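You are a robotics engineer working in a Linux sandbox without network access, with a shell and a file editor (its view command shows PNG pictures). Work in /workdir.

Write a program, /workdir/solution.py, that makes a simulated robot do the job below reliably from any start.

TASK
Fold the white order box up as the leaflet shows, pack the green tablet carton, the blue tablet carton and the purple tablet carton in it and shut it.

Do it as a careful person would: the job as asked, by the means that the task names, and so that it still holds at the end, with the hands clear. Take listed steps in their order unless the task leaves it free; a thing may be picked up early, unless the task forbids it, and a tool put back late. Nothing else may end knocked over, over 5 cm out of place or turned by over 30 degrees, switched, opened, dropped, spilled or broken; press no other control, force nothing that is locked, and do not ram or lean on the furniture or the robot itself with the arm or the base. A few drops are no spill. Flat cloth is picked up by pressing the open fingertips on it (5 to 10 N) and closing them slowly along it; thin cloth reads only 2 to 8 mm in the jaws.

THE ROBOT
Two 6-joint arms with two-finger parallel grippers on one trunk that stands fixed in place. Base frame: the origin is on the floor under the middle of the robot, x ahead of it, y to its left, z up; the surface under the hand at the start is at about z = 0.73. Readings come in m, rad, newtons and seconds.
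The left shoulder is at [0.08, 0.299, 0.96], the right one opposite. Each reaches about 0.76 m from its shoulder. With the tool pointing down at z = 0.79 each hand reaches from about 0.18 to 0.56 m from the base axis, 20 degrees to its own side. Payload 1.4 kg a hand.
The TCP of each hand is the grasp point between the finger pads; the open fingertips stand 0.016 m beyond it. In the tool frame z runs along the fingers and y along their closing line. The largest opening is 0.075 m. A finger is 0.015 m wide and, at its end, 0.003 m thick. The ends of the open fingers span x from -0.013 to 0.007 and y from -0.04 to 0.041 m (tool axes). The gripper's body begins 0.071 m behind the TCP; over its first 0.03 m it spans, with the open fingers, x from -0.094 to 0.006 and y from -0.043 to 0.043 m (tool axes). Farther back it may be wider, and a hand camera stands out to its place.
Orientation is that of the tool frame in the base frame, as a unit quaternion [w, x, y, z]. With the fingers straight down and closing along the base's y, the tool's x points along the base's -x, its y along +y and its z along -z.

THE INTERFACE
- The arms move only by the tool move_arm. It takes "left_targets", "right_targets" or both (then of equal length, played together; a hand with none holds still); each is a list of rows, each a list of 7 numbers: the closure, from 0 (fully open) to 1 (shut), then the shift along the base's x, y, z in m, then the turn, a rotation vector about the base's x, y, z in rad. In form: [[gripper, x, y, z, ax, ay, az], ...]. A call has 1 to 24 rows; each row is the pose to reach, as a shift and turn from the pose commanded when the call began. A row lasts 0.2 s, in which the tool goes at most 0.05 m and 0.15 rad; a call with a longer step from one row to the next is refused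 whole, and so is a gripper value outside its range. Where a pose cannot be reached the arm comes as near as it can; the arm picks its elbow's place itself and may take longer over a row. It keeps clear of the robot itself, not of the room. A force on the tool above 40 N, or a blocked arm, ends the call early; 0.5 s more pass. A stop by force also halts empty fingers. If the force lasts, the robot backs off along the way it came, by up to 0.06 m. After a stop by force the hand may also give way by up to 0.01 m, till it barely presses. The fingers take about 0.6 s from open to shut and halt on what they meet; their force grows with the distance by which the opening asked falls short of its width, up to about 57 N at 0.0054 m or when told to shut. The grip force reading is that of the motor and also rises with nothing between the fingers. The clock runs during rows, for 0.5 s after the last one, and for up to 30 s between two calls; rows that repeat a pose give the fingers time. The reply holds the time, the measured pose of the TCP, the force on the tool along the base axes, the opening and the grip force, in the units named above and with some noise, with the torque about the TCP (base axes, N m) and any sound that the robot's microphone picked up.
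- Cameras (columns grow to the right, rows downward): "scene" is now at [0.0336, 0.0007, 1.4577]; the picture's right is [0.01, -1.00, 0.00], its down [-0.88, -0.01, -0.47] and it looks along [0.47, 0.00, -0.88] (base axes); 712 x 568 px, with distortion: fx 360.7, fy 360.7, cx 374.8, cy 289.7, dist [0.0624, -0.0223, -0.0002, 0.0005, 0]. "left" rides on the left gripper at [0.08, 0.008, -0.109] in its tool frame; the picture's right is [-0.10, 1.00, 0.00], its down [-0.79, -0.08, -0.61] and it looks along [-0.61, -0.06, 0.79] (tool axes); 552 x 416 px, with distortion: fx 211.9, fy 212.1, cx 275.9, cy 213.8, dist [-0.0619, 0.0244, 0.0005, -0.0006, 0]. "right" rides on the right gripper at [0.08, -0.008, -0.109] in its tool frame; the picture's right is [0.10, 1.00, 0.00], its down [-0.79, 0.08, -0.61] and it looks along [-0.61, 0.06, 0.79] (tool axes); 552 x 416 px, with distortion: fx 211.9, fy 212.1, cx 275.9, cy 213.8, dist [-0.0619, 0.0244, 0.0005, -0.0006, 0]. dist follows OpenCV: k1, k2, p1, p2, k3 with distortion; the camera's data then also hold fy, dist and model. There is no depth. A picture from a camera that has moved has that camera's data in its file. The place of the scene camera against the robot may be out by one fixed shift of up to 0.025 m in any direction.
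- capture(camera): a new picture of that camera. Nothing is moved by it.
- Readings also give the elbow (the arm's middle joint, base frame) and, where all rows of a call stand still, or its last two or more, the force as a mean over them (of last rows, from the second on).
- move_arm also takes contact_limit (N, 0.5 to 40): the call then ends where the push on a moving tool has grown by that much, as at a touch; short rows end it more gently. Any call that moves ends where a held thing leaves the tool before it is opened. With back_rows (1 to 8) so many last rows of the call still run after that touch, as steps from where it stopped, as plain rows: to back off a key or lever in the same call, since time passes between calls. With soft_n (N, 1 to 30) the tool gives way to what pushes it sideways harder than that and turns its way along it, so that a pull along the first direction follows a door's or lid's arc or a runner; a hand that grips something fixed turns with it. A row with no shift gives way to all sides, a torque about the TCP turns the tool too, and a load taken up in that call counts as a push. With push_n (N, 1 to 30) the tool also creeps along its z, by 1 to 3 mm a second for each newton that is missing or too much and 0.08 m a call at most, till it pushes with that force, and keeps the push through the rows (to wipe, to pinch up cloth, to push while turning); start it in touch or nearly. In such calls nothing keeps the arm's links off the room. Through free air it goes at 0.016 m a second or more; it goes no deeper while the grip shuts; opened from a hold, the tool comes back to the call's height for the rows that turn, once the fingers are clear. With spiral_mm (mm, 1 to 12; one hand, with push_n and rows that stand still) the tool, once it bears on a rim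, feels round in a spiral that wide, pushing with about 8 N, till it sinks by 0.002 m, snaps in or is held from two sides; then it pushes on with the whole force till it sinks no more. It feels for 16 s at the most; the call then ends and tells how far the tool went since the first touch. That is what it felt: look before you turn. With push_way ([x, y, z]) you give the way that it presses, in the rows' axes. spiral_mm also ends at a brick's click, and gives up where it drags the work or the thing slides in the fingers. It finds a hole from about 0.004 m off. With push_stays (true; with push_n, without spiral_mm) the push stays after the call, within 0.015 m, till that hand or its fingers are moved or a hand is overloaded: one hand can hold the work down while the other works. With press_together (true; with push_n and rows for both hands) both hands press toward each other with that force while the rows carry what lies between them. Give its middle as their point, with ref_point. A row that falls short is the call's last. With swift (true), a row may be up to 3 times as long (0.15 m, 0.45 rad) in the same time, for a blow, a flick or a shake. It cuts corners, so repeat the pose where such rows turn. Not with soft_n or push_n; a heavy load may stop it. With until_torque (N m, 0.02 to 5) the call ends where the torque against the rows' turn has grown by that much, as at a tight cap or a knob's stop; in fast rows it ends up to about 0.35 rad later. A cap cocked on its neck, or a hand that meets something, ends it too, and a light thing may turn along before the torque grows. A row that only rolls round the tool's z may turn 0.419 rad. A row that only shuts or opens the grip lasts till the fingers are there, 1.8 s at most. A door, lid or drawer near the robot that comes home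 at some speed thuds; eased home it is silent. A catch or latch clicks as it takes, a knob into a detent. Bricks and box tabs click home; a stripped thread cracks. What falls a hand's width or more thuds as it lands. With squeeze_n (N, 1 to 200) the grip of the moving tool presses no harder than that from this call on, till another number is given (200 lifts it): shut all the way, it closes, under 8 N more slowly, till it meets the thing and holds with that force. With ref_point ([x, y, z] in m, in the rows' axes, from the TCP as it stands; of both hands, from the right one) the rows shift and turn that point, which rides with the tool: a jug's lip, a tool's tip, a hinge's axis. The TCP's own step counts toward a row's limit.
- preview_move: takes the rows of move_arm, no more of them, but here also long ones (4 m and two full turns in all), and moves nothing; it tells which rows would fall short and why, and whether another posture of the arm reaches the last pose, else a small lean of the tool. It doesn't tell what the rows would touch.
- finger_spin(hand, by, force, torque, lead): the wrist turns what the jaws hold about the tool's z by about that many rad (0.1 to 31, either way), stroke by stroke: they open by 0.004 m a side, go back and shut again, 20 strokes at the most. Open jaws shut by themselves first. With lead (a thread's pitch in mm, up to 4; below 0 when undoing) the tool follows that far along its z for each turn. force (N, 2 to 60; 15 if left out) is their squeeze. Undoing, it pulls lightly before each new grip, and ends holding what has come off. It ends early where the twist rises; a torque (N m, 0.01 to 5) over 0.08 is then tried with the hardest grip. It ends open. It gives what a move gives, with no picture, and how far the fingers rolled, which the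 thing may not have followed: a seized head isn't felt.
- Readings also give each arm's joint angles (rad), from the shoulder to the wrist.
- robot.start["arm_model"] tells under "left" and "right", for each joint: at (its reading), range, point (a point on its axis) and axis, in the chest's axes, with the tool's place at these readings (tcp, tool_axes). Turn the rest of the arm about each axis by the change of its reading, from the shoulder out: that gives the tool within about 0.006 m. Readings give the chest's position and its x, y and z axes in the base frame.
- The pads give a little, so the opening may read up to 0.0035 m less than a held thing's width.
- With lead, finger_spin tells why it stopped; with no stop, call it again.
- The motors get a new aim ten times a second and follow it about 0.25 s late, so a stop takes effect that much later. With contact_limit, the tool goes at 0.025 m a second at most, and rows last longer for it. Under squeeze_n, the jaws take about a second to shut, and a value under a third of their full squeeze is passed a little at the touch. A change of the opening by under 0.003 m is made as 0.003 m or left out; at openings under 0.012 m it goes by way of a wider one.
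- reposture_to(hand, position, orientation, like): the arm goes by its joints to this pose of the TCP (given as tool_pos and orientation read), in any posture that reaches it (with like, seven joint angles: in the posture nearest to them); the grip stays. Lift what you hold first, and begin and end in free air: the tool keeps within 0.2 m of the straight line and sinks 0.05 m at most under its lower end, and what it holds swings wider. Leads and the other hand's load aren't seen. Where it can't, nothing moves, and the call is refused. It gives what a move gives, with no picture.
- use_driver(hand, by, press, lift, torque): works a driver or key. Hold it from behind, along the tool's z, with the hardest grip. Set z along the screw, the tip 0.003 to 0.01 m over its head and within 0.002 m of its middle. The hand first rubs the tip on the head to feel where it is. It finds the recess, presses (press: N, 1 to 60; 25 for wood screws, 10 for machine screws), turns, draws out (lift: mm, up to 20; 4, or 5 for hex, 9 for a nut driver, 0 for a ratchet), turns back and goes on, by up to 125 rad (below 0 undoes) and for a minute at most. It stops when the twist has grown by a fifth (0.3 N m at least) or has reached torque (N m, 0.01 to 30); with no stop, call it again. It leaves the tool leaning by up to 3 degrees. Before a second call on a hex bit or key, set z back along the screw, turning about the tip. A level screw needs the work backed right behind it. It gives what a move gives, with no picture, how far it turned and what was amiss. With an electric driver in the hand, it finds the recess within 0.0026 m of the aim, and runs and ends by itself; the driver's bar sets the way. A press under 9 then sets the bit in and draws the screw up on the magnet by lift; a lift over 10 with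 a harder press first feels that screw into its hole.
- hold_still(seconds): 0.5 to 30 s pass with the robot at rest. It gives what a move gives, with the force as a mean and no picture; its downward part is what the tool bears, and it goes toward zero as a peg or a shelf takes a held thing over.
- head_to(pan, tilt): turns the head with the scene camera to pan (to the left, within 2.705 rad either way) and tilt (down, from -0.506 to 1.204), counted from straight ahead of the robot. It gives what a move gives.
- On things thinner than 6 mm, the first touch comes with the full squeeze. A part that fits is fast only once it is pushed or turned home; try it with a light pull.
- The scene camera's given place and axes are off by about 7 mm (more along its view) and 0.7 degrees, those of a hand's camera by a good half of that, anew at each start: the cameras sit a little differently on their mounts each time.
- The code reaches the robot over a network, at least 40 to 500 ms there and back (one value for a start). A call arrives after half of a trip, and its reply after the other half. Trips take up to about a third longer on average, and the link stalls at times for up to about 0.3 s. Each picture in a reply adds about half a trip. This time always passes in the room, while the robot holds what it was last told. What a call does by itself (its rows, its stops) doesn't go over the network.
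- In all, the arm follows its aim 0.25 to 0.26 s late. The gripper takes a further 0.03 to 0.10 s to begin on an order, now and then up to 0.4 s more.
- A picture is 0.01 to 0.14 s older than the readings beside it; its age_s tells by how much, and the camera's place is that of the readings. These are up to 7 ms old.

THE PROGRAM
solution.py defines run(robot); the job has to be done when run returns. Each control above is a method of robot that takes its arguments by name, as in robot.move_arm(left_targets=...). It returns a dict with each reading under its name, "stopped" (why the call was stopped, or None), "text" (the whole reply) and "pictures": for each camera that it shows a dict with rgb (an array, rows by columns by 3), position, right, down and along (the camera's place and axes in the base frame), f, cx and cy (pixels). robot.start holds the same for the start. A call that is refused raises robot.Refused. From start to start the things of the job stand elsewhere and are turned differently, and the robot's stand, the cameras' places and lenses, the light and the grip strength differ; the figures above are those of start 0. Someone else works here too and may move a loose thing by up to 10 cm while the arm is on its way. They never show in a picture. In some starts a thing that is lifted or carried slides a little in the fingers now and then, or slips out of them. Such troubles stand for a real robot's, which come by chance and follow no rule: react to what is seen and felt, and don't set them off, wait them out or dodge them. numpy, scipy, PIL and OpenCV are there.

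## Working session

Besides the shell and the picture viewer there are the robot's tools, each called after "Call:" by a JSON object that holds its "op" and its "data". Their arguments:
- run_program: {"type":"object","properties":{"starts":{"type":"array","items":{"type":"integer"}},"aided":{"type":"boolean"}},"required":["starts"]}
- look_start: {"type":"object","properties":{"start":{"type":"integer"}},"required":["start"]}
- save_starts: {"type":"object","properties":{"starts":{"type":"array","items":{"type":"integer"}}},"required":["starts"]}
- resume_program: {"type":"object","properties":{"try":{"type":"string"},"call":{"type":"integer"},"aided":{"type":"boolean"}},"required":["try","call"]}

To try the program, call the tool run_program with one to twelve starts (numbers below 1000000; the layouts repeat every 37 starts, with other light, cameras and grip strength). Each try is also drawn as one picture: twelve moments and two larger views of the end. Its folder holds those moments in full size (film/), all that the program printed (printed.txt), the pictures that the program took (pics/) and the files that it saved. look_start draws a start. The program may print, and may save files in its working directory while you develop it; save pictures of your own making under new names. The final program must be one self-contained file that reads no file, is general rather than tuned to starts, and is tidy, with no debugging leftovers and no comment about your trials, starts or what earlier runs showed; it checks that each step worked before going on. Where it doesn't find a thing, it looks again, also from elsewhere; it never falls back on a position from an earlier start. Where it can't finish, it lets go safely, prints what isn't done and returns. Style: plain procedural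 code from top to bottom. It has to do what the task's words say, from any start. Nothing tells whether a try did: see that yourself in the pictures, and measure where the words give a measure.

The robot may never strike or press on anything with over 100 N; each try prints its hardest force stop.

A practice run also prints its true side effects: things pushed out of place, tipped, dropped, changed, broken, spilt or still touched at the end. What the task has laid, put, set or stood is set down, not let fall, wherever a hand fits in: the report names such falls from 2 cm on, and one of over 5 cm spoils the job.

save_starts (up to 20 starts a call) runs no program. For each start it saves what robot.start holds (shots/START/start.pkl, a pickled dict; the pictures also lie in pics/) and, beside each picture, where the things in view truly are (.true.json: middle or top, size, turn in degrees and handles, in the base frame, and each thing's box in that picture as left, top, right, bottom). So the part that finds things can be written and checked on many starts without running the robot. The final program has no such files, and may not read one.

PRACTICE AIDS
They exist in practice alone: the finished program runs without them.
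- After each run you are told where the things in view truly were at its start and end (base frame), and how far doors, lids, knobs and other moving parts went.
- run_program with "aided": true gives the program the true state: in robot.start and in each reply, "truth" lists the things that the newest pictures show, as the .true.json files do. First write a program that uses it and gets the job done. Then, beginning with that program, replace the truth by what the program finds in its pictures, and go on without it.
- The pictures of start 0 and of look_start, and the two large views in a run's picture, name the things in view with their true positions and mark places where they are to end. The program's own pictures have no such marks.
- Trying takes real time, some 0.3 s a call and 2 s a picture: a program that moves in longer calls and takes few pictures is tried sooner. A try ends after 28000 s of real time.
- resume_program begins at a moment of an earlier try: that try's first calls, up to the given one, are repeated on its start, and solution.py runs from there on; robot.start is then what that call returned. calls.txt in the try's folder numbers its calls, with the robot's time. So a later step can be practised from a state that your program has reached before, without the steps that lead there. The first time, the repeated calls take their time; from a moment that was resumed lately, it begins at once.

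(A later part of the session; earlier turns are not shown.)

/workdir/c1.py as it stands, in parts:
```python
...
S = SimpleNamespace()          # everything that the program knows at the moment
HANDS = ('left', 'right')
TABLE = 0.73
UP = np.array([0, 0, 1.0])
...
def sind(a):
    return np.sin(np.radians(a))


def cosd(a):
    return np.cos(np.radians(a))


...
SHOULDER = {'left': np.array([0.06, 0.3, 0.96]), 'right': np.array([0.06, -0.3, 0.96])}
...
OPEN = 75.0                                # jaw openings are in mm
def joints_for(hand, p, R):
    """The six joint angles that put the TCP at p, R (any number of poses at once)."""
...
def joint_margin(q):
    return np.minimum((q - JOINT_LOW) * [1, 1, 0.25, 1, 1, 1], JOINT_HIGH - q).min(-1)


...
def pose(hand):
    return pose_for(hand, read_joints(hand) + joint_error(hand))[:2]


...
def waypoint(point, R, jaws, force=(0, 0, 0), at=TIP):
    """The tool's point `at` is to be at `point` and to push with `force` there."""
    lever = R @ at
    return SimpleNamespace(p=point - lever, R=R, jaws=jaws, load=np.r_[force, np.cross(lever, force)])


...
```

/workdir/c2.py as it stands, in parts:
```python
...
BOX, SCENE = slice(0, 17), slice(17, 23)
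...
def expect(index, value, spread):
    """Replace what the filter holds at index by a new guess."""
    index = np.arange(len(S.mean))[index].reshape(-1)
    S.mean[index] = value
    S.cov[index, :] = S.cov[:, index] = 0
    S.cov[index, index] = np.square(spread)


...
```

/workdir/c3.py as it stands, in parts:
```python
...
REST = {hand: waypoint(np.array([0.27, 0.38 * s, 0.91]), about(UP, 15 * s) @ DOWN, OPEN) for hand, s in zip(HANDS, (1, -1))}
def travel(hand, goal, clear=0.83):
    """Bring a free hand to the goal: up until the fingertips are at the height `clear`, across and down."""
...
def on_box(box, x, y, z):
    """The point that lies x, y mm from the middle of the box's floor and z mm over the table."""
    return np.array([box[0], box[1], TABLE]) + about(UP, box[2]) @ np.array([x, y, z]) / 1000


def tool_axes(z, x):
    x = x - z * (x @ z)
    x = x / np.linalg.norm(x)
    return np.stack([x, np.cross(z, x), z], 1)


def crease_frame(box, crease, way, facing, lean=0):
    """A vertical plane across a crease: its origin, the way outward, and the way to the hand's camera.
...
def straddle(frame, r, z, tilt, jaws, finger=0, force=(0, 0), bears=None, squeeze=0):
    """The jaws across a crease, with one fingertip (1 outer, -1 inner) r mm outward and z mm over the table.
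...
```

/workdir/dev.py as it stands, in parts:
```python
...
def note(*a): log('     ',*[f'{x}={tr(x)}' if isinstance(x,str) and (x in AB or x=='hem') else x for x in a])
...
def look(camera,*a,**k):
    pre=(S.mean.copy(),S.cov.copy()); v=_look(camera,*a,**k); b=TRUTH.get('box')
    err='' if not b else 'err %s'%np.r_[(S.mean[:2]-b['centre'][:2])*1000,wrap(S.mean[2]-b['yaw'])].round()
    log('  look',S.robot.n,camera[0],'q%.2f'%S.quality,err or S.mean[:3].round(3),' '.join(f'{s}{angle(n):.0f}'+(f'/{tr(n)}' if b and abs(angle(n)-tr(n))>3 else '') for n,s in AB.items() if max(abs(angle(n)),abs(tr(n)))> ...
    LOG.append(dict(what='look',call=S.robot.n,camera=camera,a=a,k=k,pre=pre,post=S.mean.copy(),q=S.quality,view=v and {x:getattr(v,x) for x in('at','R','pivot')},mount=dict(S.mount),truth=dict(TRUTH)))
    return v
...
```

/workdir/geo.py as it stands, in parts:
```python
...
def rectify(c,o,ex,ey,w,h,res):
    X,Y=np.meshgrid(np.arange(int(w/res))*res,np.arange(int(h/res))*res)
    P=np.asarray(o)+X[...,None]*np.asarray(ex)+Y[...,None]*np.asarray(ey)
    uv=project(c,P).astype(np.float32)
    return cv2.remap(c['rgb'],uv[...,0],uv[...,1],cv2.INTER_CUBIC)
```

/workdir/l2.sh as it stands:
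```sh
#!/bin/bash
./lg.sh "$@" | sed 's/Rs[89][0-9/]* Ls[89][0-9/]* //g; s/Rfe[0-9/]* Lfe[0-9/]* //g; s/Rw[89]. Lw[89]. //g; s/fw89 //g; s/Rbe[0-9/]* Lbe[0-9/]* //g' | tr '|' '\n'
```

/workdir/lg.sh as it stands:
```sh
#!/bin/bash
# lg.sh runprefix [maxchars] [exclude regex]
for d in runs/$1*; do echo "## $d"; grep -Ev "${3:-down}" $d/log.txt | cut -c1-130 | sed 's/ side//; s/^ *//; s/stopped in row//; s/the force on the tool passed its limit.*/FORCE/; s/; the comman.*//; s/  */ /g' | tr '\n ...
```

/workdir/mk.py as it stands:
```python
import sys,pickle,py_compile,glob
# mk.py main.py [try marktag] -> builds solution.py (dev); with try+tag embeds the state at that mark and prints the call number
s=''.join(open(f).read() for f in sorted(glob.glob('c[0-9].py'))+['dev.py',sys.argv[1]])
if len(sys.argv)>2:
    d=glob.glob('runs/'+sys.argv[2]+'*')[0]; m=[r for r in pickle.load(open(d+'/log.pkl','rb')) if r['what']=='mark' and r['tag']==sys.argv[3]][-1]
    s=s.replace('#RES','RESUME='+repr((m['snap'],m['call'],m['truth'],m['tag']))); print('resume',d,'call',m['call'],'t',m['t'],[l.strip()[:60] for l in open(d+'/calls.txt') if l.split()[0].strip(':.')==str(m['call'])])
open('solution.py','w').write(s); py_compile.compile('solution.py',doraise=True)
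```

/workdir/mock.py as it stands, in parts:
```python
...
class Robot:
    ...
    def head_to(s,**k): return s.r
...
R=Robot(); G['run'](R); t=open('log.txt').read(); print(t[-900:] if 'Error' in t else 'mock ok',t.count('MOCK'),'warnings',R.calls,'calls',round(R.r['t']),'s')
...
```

Call:
{"op": "resume_program", "data": {"try": "045_start4", "call": 520, "aided": true}}

```text
start 4: the program ran to its end; ended at 913 s after 92 calls; force stops 1, the hardest at 40 N; side effects: none; picture: runs/057_start4/film.png
truly, at the start (base frame, m): white order box middle [0.359, 0.01, 0.731], turned -93.0 degrees; green tablet carton middle [0.303, 0.261, 0.738], turned -142.0 degrees; white order box inside top [0.361, 0.01, 0.733], turned -93.0 degrees; blue tablet carton middle [0.516, 0.186, 0.738], turned -15.0 degrees; purple tablet carton middle [0.472, -0.189, 0.738], turned 132.0 degrees; white order box right front ear middle [0.275, -0.093, 0.731], turned to -0.0 degrees (shut 90.0, open 0.0); white order box right side middle [0.354, -0.097, 0.731], turned to 0.0 degrees (shut 90.0, open 0.0); white order box right back ear middle [0.43, -0.1, 0.731], turned to 0.0 degrees (shut 90.0, open 0.0); white order box front wall middle [0.282, 0.014, 0.731], turned to -0.0 degrees (shut 90.0, open 0.0); white order box wall top middle [0.258, 0.015, 0.731], turned to -0.0 degrees (shut 90.0, open 0.0); white order box inner wall middle [0.234, 0.016, 0.731], turned to 0.0 degrees (shut 90.0, open 0.0); white order box back wall middle [0.436, 0.006, 0.731], turned to -0.0 degrees (shut 90.0, open 0.0); white order box left front ear middle [0.286, 0.121, 0.731], turned to -0.0 degrees (shut 90.0, open 0.0); white order box left side middle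 [0.364, 0.117, 0.731], turned to 0.0 degrees (shut 90.0, open 0.0); white order box right lid wing middle [0.506, -0.094, 0.731], turned to 0.0 degrees (shut 90.0, open 0.0); white order box lid middle [0.508, 0.003, 0.731], turned to -0.0 degrees (shut 90.0, open 0.0)
truly, at the end (base frame, m): white order box middle [0.37, 0.013, 0.731], turned -179.0 degrees; green tablet carton middle [0.375, 0.009, 0.741], turned 91.0 degrees; white order box inside top [0.37, 0.012, 0.733], turned -179.0 degrees; blue tablet carton middle [0.516, 0.186, 0.738], turned -15.0 degrees; purple tablet carton middle [0.501, -0.303, 0.738], turned 171.0 degrees; grooved post middle [0.393, -0.374, 0.794], turned -90.0 degrees; grooved post middle [0.393, -0.43, 0.794], turned -90.0 degrees; grooved post middle [0.393, -0.486, 0.794], turned -90.0 degrees; peg board middle [0.393, -0.43, 0.744], turned -90.0 degrees; battery middle [0.503, -0.423, 0.755], turned -90.0 degrees; battery middle [0.503, -0.485, 0.755], turned -90.0 degrees; white order box right front ear middle [0.308, 0.066, 0.752], turned to 89.5 degrees (shut 90.0, open 0.0); white order box wall top middle [0.369, 0.067, 0.772], turned to 94.7 degrees (shut 90.0, open 0.0); white order box front wall middle [0.369, 0.07, 0.752], turned to 89.4 degrees (shut 90.0, open 0.0); lamp bar middle [0.576, -0.39, 0.738], turned -90.0 degrees; white order box inner wall middle [0.369, 0.064, 0.752], turned to 85.9 degrees (shut 90.0, open 0.0)
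truly, parts that move: white order box right front ear turns from 90 (shut) to 0 (open) degrees: -0 at the start, -0 to 89.7 on the way, 89.5 at the end; white order box right side turns from 90 (shut) to 0 (open) degrees: 0 at the start, 0 to 89.8 on the way, 89.8 at the end; white order box right back ear turns from 90 (shut) to 0 (open) degrees: 0 at the start, 0 to 90.7 on the way, 89.3 at the end; white order box front wall turns from 90 (shut) to 0 (open) degrees: -0 at the start, -0 to 89.7 on the way, 89.4 at the end; white order box wall top turns from 90 (shut) to 0 (open) degrees: -0 at the start, -0 to 94.7 on the way, 94.7 at the end; white order box inner wall turns from 90 (shut) to 0 (open) degrees: 0 at the start, 0 to 97 on the way, 85.9 at the end; white order box back wall turns from 90 (shut) to 0 (open) degrees: -0 at the start, -0.2 to 90.7 on the way, 87.1 at the end; white order box left front ear turns from 90 (shut) to 0 (open) degrees: -0 at the start, -0 to 89.5 on the way, 89.5 at the end
```

```bash
cd /workdir && ./l2.sh 057 5500 | cut -c1-110
```

```text
## runs/057_start4
look 523 r q0.79 err [ 9. 5. -0.] fw91 wt84 iw93 Rw92 Lw92
tilted lid flap=24 top 40 lead 41 42 49 [-37.6 1.6]
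look 533 r q0.83 err [ 8. 5. -0.] fw91 wt84 iw92 fl23
tilted lid flap=90 top 28 lead 61 50 51 [-43.3 1.3]
closed lid flap=115 35 37 [-42.5 1.5]
closed lid flap=103 42 43 [-42.9 1.4]
look 545 r q0.84 err [7. 4. 0.] fw91 wt84 iw92 fl60
== MARK flap call 545 t 807.1 [ 0.373 -0. -179.866] wt86 iw93 fl58
carton 38.6
look 556 l q0.73 err [6. 4. 0.] fw91 wt84 iw92 fl60
{'name': 'green tablet carton', 'centre': [0.371, -0.008, 0.742], 'size': [0.072, 0.04, 0.017], 'yaw': 90.0, '
== MARK packed call 556 t 829.7 [ 0.372 0. -179.632] wt86 iw93 fl58
bw0 lid0 fl58 [0.366, -0.004, 0.731] -180.0 0 [150. 63.] [-12. 17.]
look 562 r q0.88 err [8. 4. 0.] fw91 wt84 iw92 fl62/58
wing 2.5
bw71 lid-4 fl58 [0.366, -0.004, 0.731] 180.0 0 [21. 93.] [-12. 17.]
look 571 r q0.83 err [8. 4. 0.] fw91 wt84 iw92 bw33 lid0/-4 fl61/58
== MARK lifted call 571 t 855.7 [ 0.374 -0. -179.618] wt86 iw93 bw34 lid-4 Rw90 Lw89
bw91 lid33 fl54 [0.367, -0.001, 0.731] -179.0 0 [-70. 125.] [-15. 17.]
bw91 lid36 fl54 [0.367, -0.001, 0.731] -179.0 0 [-64. 114.] [-15. 17.]
== MARK over call 577 t 864.8 [ 0.374 -0. -179.618] wt86 iw93 bw91 lid36 f
out bw91 lid36 fl55 [0.367, 0.0, 0.731] -179.0 0 [-64. 114.] [-53. 54.]
stop fw90 bw91 lid36 fl55 [0.367, 0.0, 0.731] -179.0 0 [-64. 114.] [-53. 41.]
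fw90 bw91 lid63 fl55 [0.367, 0.0, 0.731] -179.0 0 [-90. 79.] [-53. 40.]
== MARK ready call 584 t 871.5 [ 0.374 -0. -179.618] fw90 wt90 iw89 bw91 lid63 
151 75 64 fw90 bw86 lid72 fl60 [0.367, -0.001, 0.731] -179.0 0 [-82. 68.] [-53. 40.]
152 92 59 fw90 bw84 lid75 fl78 [0.367, -0.001, 0.731] -179.0 0 [-77. 65.] [-53. 40.]
156 104 54 fw90 bw85 lid79 fl94 [0.367, -0.001, 0.731] -179.0 0 [-76. 58.] [-53. 40.]
162 104 54 fw90 bw86 lid83 fl93 [0.367, -0.001, 0.731] -179.0 0 [-78. 52.] [-53. 40.]
169 102 54 fw90 bw86 lid87 fl95 [0.367, -0.001, 0.731] -179.0 0 [-78. 47.] [-53. 40.]
== MARK in call 594 t 877.4 [ 0.374 -0. -179.618] fw90 wt91 iw88 bw86 lid87 fl9
fw90 bw91 lid93 fl85 [0.367, -0.001, 0.731] -179.0 0 [-75. 53.] [-53. 40.]
away bw91 lid93 fl85 [0.367, -0.001, 0.731] -179.0 0 [-75. 53.] [-79. 76.]
bw91 lid93 fl85 [0.367, -0.001, 0.731] -179.0 0 [-75. 52.] [-80. 75.]
bw91 lid93 fl85 [0.367, 0.0, 0.731] -179.0 0 [-75. 52.] [-80. 76.]
== MARK pressed call 602 t 883.0 [ 0.374 -0. -179.618] wt95 iw86 bw91 lid93 Rw88 Lw8
bw91 lid93 fl85 [0.367, 0.001, 0.731] -179.0 0 [-77. 54.] [-80. 76.]
bw87 lid96 fl82 [0.37, 0.013, 0.731] -179.0 0 [-91. 123.] [-80. 76.]
bw87 lid96 fl82 [0.37, 0.013, 0.731] -179.0 0 [-89. 124.] [-80. 77.]
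bw87 lid96 fl82 [0.37, 0.013, 0.731] -179.0 0 [321. 177.] [-381. 180.]
END 912.8 wt95 iw86 bw87 lid96 fl82
```

View /workdir/runs/057_start4/film.png

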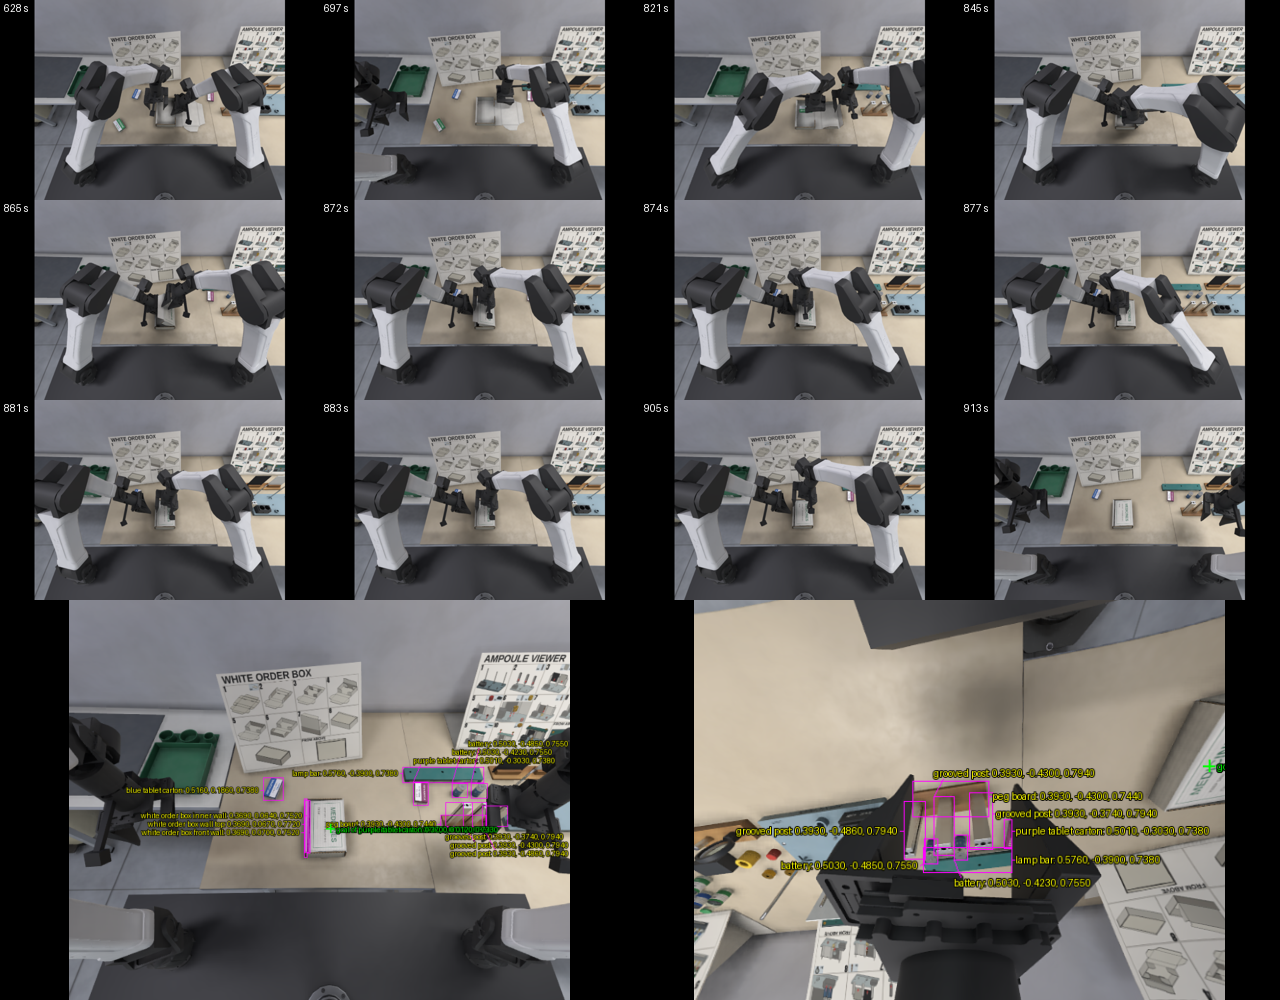

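```bash
cd /workdir
cp m4.py old/m4_057.py; cp c3.py old/c3_057.py; cat top.py geo.py vt.py | head -80
python3 - <<'E'
import json,glob,numpy as np
for n in range(37):
    T={}
    for f in glob.glob(f'shots/{n}/pics/*.true.json'):
        for t in json.load(open(f))['things']: T[t['name']]=t
    f=lambda k: '(%.2f %5.2f %4d)'%(*T[k]['centre'][:2],T[k]['yaw']) if k in T else '(   none        )'
    print('%2d'%n,f('white order box'),*[c[0]+f(c+' tablet carton') for c in('green','blue','purple')],'peg',f('peg board'))
E
```

```text
from geo import *
import pickle,sys
ims=[]
for i in range(37):
    s=pickle.load(open(f'shots/{i}/start.pkl','rb')); c=s['pictures']['scene']
    im=rectify(c,[0.85,0.55,0.73],[0,-1,0],[-1,0,0],1.1,0.8,0.004).copy()
    d={}
    for cc in ['scene','left','right']:
        for t in json.load(open(f'shots/{i}/pics/000_{cc}.true.json'))['things']: d[t['name']]=t
    px=lambda p:(int((0.55-p[1])/0.004),int((0.85-p[0])/0.004))
    for x in(0.2,0.4,0.6): cv2.line(im,px([x,.55]),px([x,-.55]),(255,255,0),1)
    cv2.line(im,px([0,0]),px([1,0]),(255,255,0),1)
    b=d['white order box'];a=np.radians(b['yaw']);R=np.array([[np.cos(a),-np.sin(a)],[np.sin(a),np.cos(a)]])
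    o=np.array([[-85,-145],[85,-145],[127,-100],[127,100],[112,185],[75,233],[-75,233],[-112,185],[-127,100],[-127,-100]])/1000@R.T+b['centre'][:2]
    cv2.polylines(im,[np.array([px(p) for p in o])],True,(255,0,0),1); cv2.circle(im,px(b['centre']),2,(255,0,0),-1)
    for n,col in(('green',(0,255,0)),('blue',(0,0,255)),('purple',(255,0,255))):
        if n+' tablet carton' in d: cv2.circle(im,px(d[n+' tablet carton']['centre']),7,col,1)
    cv2.putText(im,str(i),(3,18),0,0.6,(255,0,0),2); ims.append(im)
ims+=[ims[0]*0]*5
cv2.imwrite('pics/ov.png',np.vstack([np.hstack(ims[r*7:r*7+7]) for r in range(6)])[:,:,::-1])
import numpy as np, cv2, json
def loadpic(path):
    c=json.load(open(path.replace('.png','.json')))
    c={k:(np.array(v) if isinstance(v,list) else v) for k,v in c.items()}
    c['rgb']=cv2.imread(path)[:,:,::-1].copy(); return c
def project(c,P):
    P=np.asarray(P,float); d=P-c['position']
    z=d@c['along']; x=(d@c['right'])/z; y=(d@c['down'])/z
    k1,k2,p1,p2,k3=c['dist']; r2=x*x+y*y; s=1+k1*r2+k2*r2*r2+k3*r2**3
    u=x*s+2*p1*x*y+p2*(r2+2*x*x); v=y*s+p1*(r2+2*y*y)+2*p2*x*y
    return np.stack([c['f']*u+c['cx'],c['fy']*v+c['cy']],-1)
def rectify(c,o,ex,ey,w,h,res):
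    X,Y=np.meshgrid(np.arange(int(w/res))*res,np.arange(int(h/res))*res)
    P=np.asarray(o)+X[...,None]*np.asarray(ex)+Y[...,None]*np.asarray(ey)
    uv=project(c,P).astype(np.float32)
    return cv2.remap(c['rgb'],uv[...,0],uv[...,1],cv2.INTER_CUBIC)
import numpy as np, cv2, pickle, json, glob, os, sys, time
np.set_printoptions(precision=4,suppress=True,linewidth=200)
for _f in sorted(glob.glob('/workdir/c[0-9].py')): exec(compile(open(_f).read(),_f,'exec'))
import geo
def truthb(T):
    b=T['box']; return np.array([*b['centre'][:2],b['yaw']]+[T[n]['now'] if n in T else 0 for n in NAMES[1:]])
def draw(v,b,up=1):
    im=cv2.resize(np.uint8(np.clip(v.rgb-6,0,255)),None,fx=up,fy=up,interpolation=cv2.INTER_CUBIC); e=contour(v,b); w,m=agreement(v,b)
    for i in np.flatnonzero(w>0):
        cv2.circle(im,tuple(((e.uv[i]+.5)*up*16-8).astype(int).tolist()),14,(0,160,0) if m[i]>.5 else (255,0,0),-1,cv2.LINE_AA,4)
    return im
def sheet(ims,n,f='pics/v1.png'):
    H,W=np.max([i.shape[:2] for i in ims],0); ims=[np.pad(i,((0,H-i.shape[0]),(0,W-i.shape[1]),(0,0))) for i in ims]
    ims=list(ims)+[ims[0]*0]*(-len(ims)%n); cv2.imwrite('/workdir/'+f,np.vstack([np.hstack(ims[i:i+n]) for i in range(0,len(ims),n)])[:,:,::-1])
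 0 (0.43  0.04  101) g(0.51  0.28 -150) b(0.34  0.27   31) p(0.34 -0.22  -18) peg (   none        )
 1 (0.29  0.07  -67) g(0.32  0.28   88) b(0.51  0.28 -146) p(0.29 -0.19  126) peg (   none        )
 2 (0.41  0.08  -93) g(0.41  0.28  -38) b(0.62  0.24  139) p(0.36 -0.15  128) peg (   none        )
 3 (0.36  0.04  -92) g(0.30  0.24  -75) b(0.57  0.22  -68) p(0.48 -0.18 -165) peg (   none        )
 4 (0.36  0.01  -93) g(0.30  0.26 -142) b(0.52  0.19  -15) p(0.47 -0.19  132) peg (   none        )
 5 (0.35  0.06  -82) g(0.28  0.29   71) b(0.45  0.26  170) p(0.40 -0.17  154) peg (   none        )
 6 (0.36  0.02  -96) g(0.34  0.23   70) b(0.45  0.22 -106) p(0.40 -0.18   39) peg (   none        )
 7 (0.40 -0.06  -88) g(0.27  0.17  113) b(0.43  0.13  142) p(0.37 -0.26  173) peg (   none        )
 8 (0.26 -0.10 -150) g(0.37  0.07  -82) b(0.52 -0.12  -55) p(   none        ) peg (   none        )
 9 (0.43 -0.03 -105) g(0.65  0.10   33) b(0.54  0.14  168) p(0.47 -0.40  -82) peg (   none        )
10 (0.47 -0.09   96) g(0.33  0.16 -123) b(0.22  0.18  126) p(0.34 -0.27 -149) peg (   none        )
11 (0.56  0.17  148) g(0.39  0.27 -175) b(0.33  0.00  -98) p(0.38 -0.20  -51) peg (   none        )
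12 (0.39  0.05 -115) g(0.35  0.26   77) b(0.56  0.24  109) p(0.53 -0.20  -86) peg (   none        )
13 (0.38  0.03  170) g(0.35  0.24  105) b(0.49  0.23 -141) p(0.52 -0.24  -83) peg (   none        )
14 (0.49  0.01  -69) g(0.39  0.19 -170) b(0.58  0.23  163) p(0.48 -0.25   84) peg (   none        )
15 (0.38 -0.13  -22) g(0.29  0.14  137) b(0.59  0.12  101) p(0.44 -0.38  -48) peg (   none        )
16 (0.46 -0.09  -69) g(0.46  0.13  -17) b(0.62  0.13   54) p(0.53 -0.35  161) peg (   none        )
17 (0.43  0.14  111) g(0.26  0.22   18) b(0.43  0.33 -137) p(0.38 -0.16  -89) peg (   none        )
18 (0.41 -0.11  -68) g(0.33  0.17   90) b(0.63  0.11   70) p(0.57 -0.28 -159) peg (   none        )
19 (0.45 -0.06  109) g(0.47  0.15  -99) b(0.28  0.15  -48) p(0.28 -0.29   58) peg (   none        )
20 (0.46  0.12  -59) g(0.42  0.32  -42) b(0.72  0.34  117) p(0.47 -0.10  124) peg (   none        )
21 (0.46 -0.09 -115) g(0.35  0.12  163) b(0.62  0.14  153) p(0.48 -0.35    0) peg (   none        )
22 (0.38 -0.04 -112) g(0.27  0.16   73) b(0.56  0.17  173) p(0.35 -0.28  -91) peg (   none        )
23 (0.43 -0.13  145) g(0.38  0.12  140) b(0.67 -0.07  174) p(0.49 -0.42 -158) peg (   none        )
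24 (0.46  0.18 -114) g(0.32  0.34   13) b(0.56  0.36 -140) p(0.40 -0.09  168) peg (   none        )
25 (0.34  0.02  -93) g(0.28  0.21   51) b(0.60  0.25 -107) p(0.37 -0.24   57) peg (   none        )
26 (0.47 -0.01 -114) g(0.61  0.19  111) b(0.52  0.16 -160) p(0.55 -0.26  -92) peg (   none        )
27 (0.49 -0.03 -143) g(0.36  0.28   53) b(0.50  0.25  116) p(0.40 -0.29   19) peg (   none        )
28 (0.33  0.00 -106) g(0.29  0.26   -4) b(0.60  0.12  -67) p(0.49 -0.28   40) peg (   none        )
29 (0.47 -0.01  -76) g(0.59  0.19    3) b(0.32  0.16 -148) p(0.38 -0.24 -117) peg (   none        )
30 (0.40  0.02  -57) g(0.30  0.20   34) b(0.51  0.24    2) p(0.29 -0.32  157) peg (   none        )
31 (0.29 -0.08  -86) g(0.36  0.11 -167) b(0.50  0.18   75) p(0.35 -0.30  155) peg (   none        )
32 (0.48 -0.01  -72) g(0.51  0.23  117) b(0.65  0.28  102) p(0.54 -0.23  -69) peg (0.49 -0.43  -90)
33 (0.41  0.13 -149) g(0.28  0.28 -149) b(0.48  0.30   -9) p(0.43 -0.16  -58) peg (   none        )
34 (0.42 -0.10 -119) g(0.59  0.17  -47) b(0.45  0.16 -174) p(0.43 -0.33  -70) peg (   none        )
35 (0.41 -0.02 -125) g(0.51  0.24  -92) b(0.60  0.26   15) p(0.36 -0.24  145) peg (   none        )
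36 (0.50  0.10  -63) g(0.38  0.32 -136) b(0.53  0.33  123) p(0.50 -0.14  154) peg (   none        )
```

```bash
cd /workdir && cat > top.py <<'E'
from geo import *
import pickle,sys
ims=[]
for i in eval(sys.argv[1]):
    s=pickle.load(open(f'shots/{i}/start.pkl','rb')); c=s['pictures']['scene']
    im=rectify(c,[0.90,0.60,0.73],[0,-1,0],[-1,0,0],1.25,0.8,0.003).copy()
    d={}
    for cc in ['scene','left','right']:
        for t in json.load(open(f'shots/{i}/pics/000_{cc}.true.json'))['things']: d[t['name']]=t
    px=lambda p:(int((0.60-p[1])/0.003),int((0.90-p[0])/0.003))
    for x in(0.2,0.4,0.6): cv2.line(im,px([x,.6]),px([x,-.65]),(255,255,0),1)
    for y in(-.4,0,.4): cv2.line(im,px([0,y]),px([1,y]),(255,255,0),1)
    b=d['white order box'];a=np.radians(b['yaw']);R=np.array([[np.cos(a),-np.sin(a)],[np.sin(a),np.cos(a)]])
    o=np.array([[-85,-145],[85,-145],[127,-100],[127,100],[112,185],[75,233],[-75,233],[-112,185],[-127,100],[-127,-100]])/1000@R.T+b['centre'][:2]
    cv2.polylines(im,[np.array([px(p) for p in o])],True,(255,0,0),1); cv2.circle(im,px(b['centre']),2,(255,0,0),-1)
    for n,col in(('green',(0,255,0)),('blue',(0,0,255)),('purple',(255,0,255))):
        if n+' tablet carton' in d: cv2.circle(im,px(d[n+' tablet carton']['centre']),14,col,1)
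    cv2.putText(im,str(i),(3,18),0,0.6,(255,0,0),2); ims.append(im)
ims+=[ims[0]*0]*(-len(ims)%4)
cv2.imwrite('pics/ov.png',np.vstack([np.hstack(ims[r*4:r*4+4]) for r in range(len(ims)//4)])[:,:,::-1])
E
python3 top.py 'range(20)' && cp pics/ov.png pics/ov_a.png && python3 top.py 'range(20,37)'
```

```text
(no output)
```

View /workdir/pics/ov_a.png

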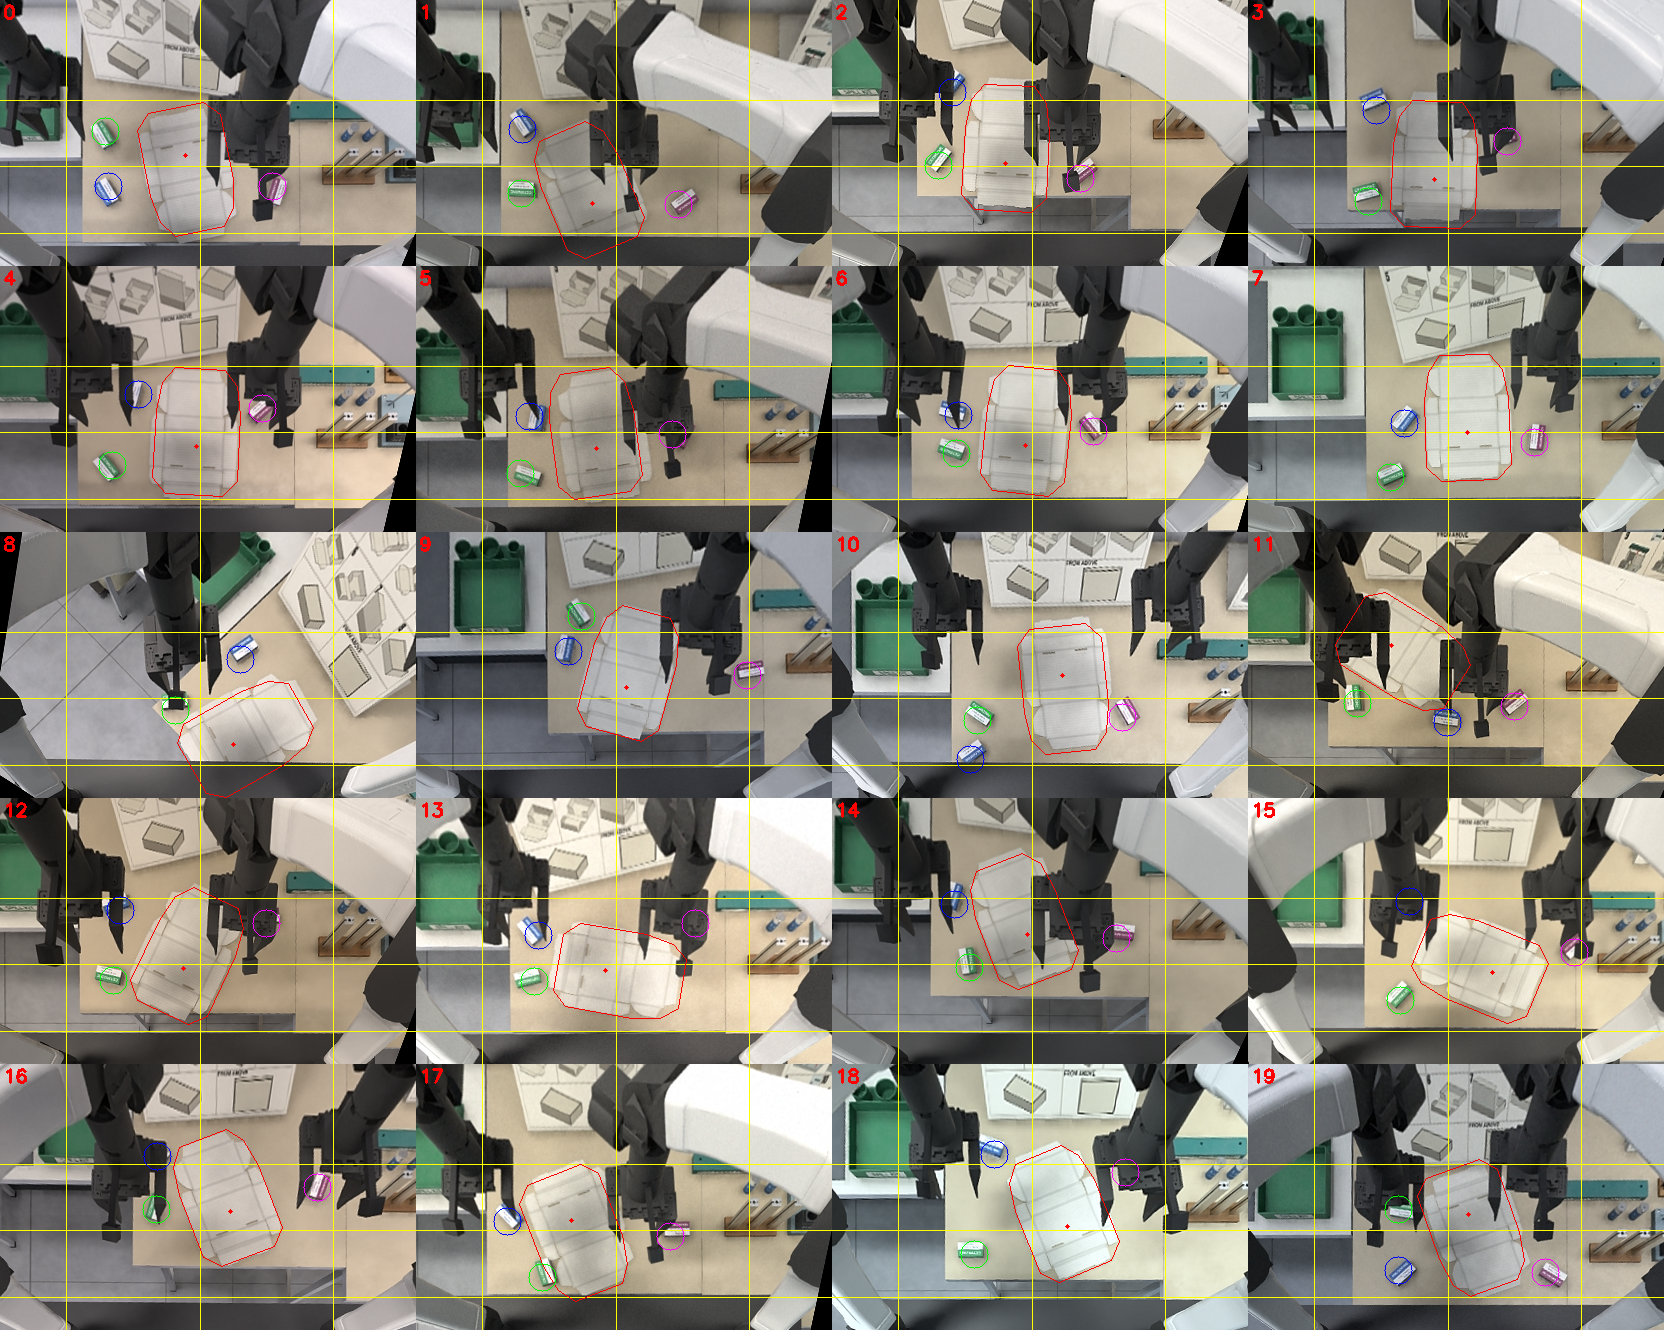

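View /workdir/pics/ov.png

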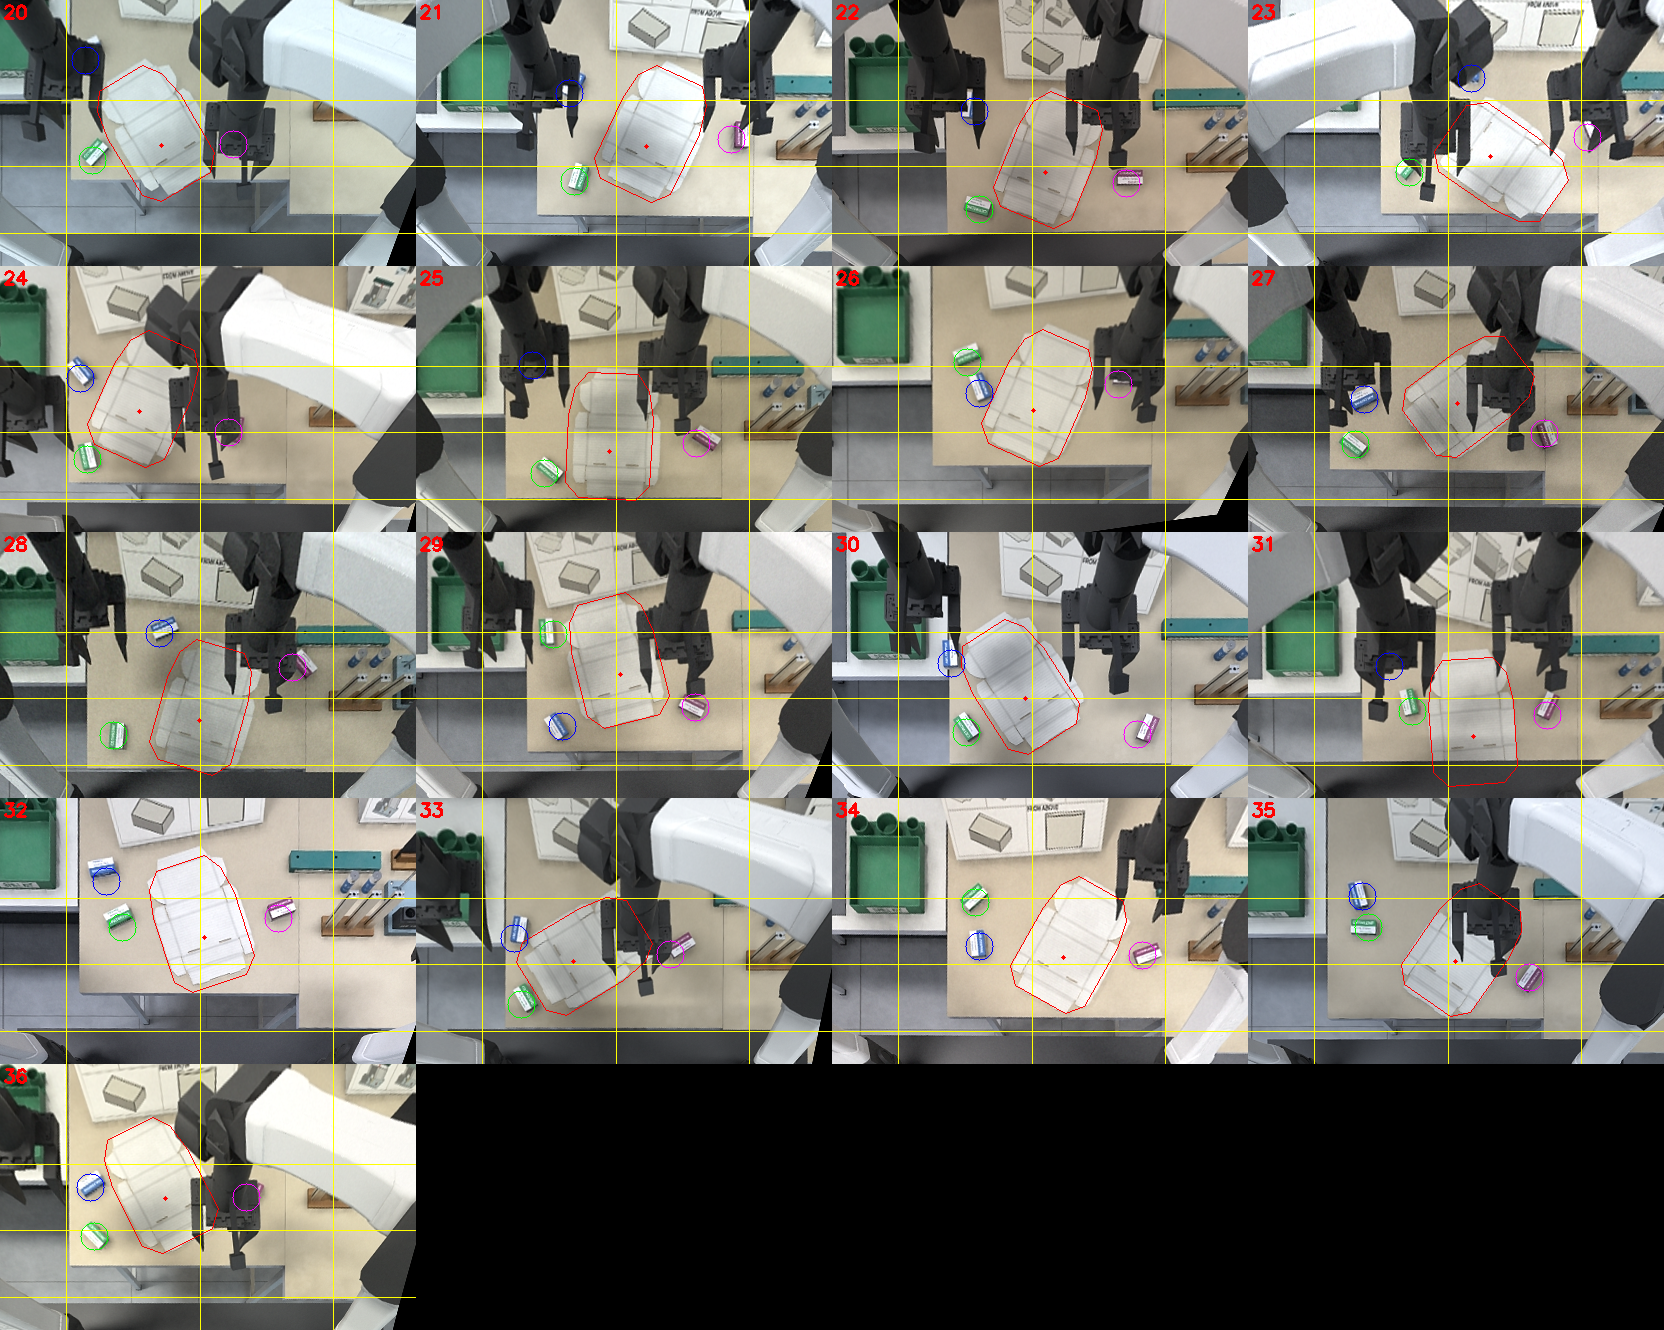

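```bash
cd /workdir
cat >> dev.py <<'E'
_picture=picture
def picture(camera):
    v=_picture(camera); LOG.append(dict(what='picture',call=S.robot.n,camera=camera,view={x:getattr(v,x) for x in('at','R','pivot')},box=S.mean[BOX].copy(),truth=dict(TRUTH),hand=camera!='scene' and pose(camera))); return v
E
cat > m5.py <<'E'
def finger_pose(hand,point,jaws,facing=1):
    out=(SHOULDER[hand]-point)*[1,1,0]; far=np.linalg.norm(out); out/=far
    lean=np.interp(far+2*(point[2]-TABLE)**2*4,(.40,.55,.68),(0,30,52))
    return waypoint(point,tool_axes(-sind(lean)*out-cosd(lean)*UP,facing*np.cross(UP,out)),jaws)
def main(tag):
    for h in HANDS: travel(h,REST[h],.91)
    S.reply=S.robot.head_to(pan=0,tilt=1.05)
    expect(slice(0,3),[.4,0,0],[.3,.3,180]); look('scene',reach=.25,turns=range(-180,180,4))
    for h in HANDS:
        picture(h)
        travel(h,finger_pose(h,on_box(S.mean[BOX],0,44,90),OPEN,1 if h=='left' else -1),.9); look(h)
        for c in('green','blue','purple'):
            t=TRUTH.get(c+' tablet carton')
            if t and (t['centre'][1]>0)==(h=='left'):
                k=np.array([*t['centre'][:2],t['yaw']])
                ws=[straddle(crease_frame(k,(0,0),(0,1),f),0,65,0,OPEN) for f in(1,-1)]
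                m=[min(joint_margin(joints_for(h,w.p,w.R)),(w.p+w.R@[.085,0,0])[0]-.12) for w in ws]
                w=ws[np.argmax(m)] if max(m)>.08 else finger_pose(h,on_box(k,0,0,65),OPEN,1 if h=='left' else -1)
                travel(h,w,.88); look(h); note(c,round(max(m),2))
        travel(h,REST[h],.9)
    look('scene')
E
python3 mk.py m5.py; for n in 2 8 9 10 11 20 23 28 31 36; do python3 mock.py $n | tr '\n' ' ' | cut -c1-200; echo; done
```

```text
mock ok 0 warnings 12 calls 47 s  

mock ok 0 warnings 11 calls 43 s  

mock ok 0 warnings 9 calls 32 s  

mock ok 0 warnings 12 calls 43 s  

mock ok 0 warnings 13 calls 49 s  

mock ok 0 warnings 13 calls 51 s  

mock ok 0 warnings 11 calls 40 s  

mock ok 0 warnings 9 calls 35 s  

mock ok 0 warnings 9 calls 33 s  

mock ok 0 warnings 10 calls 37 s  
```

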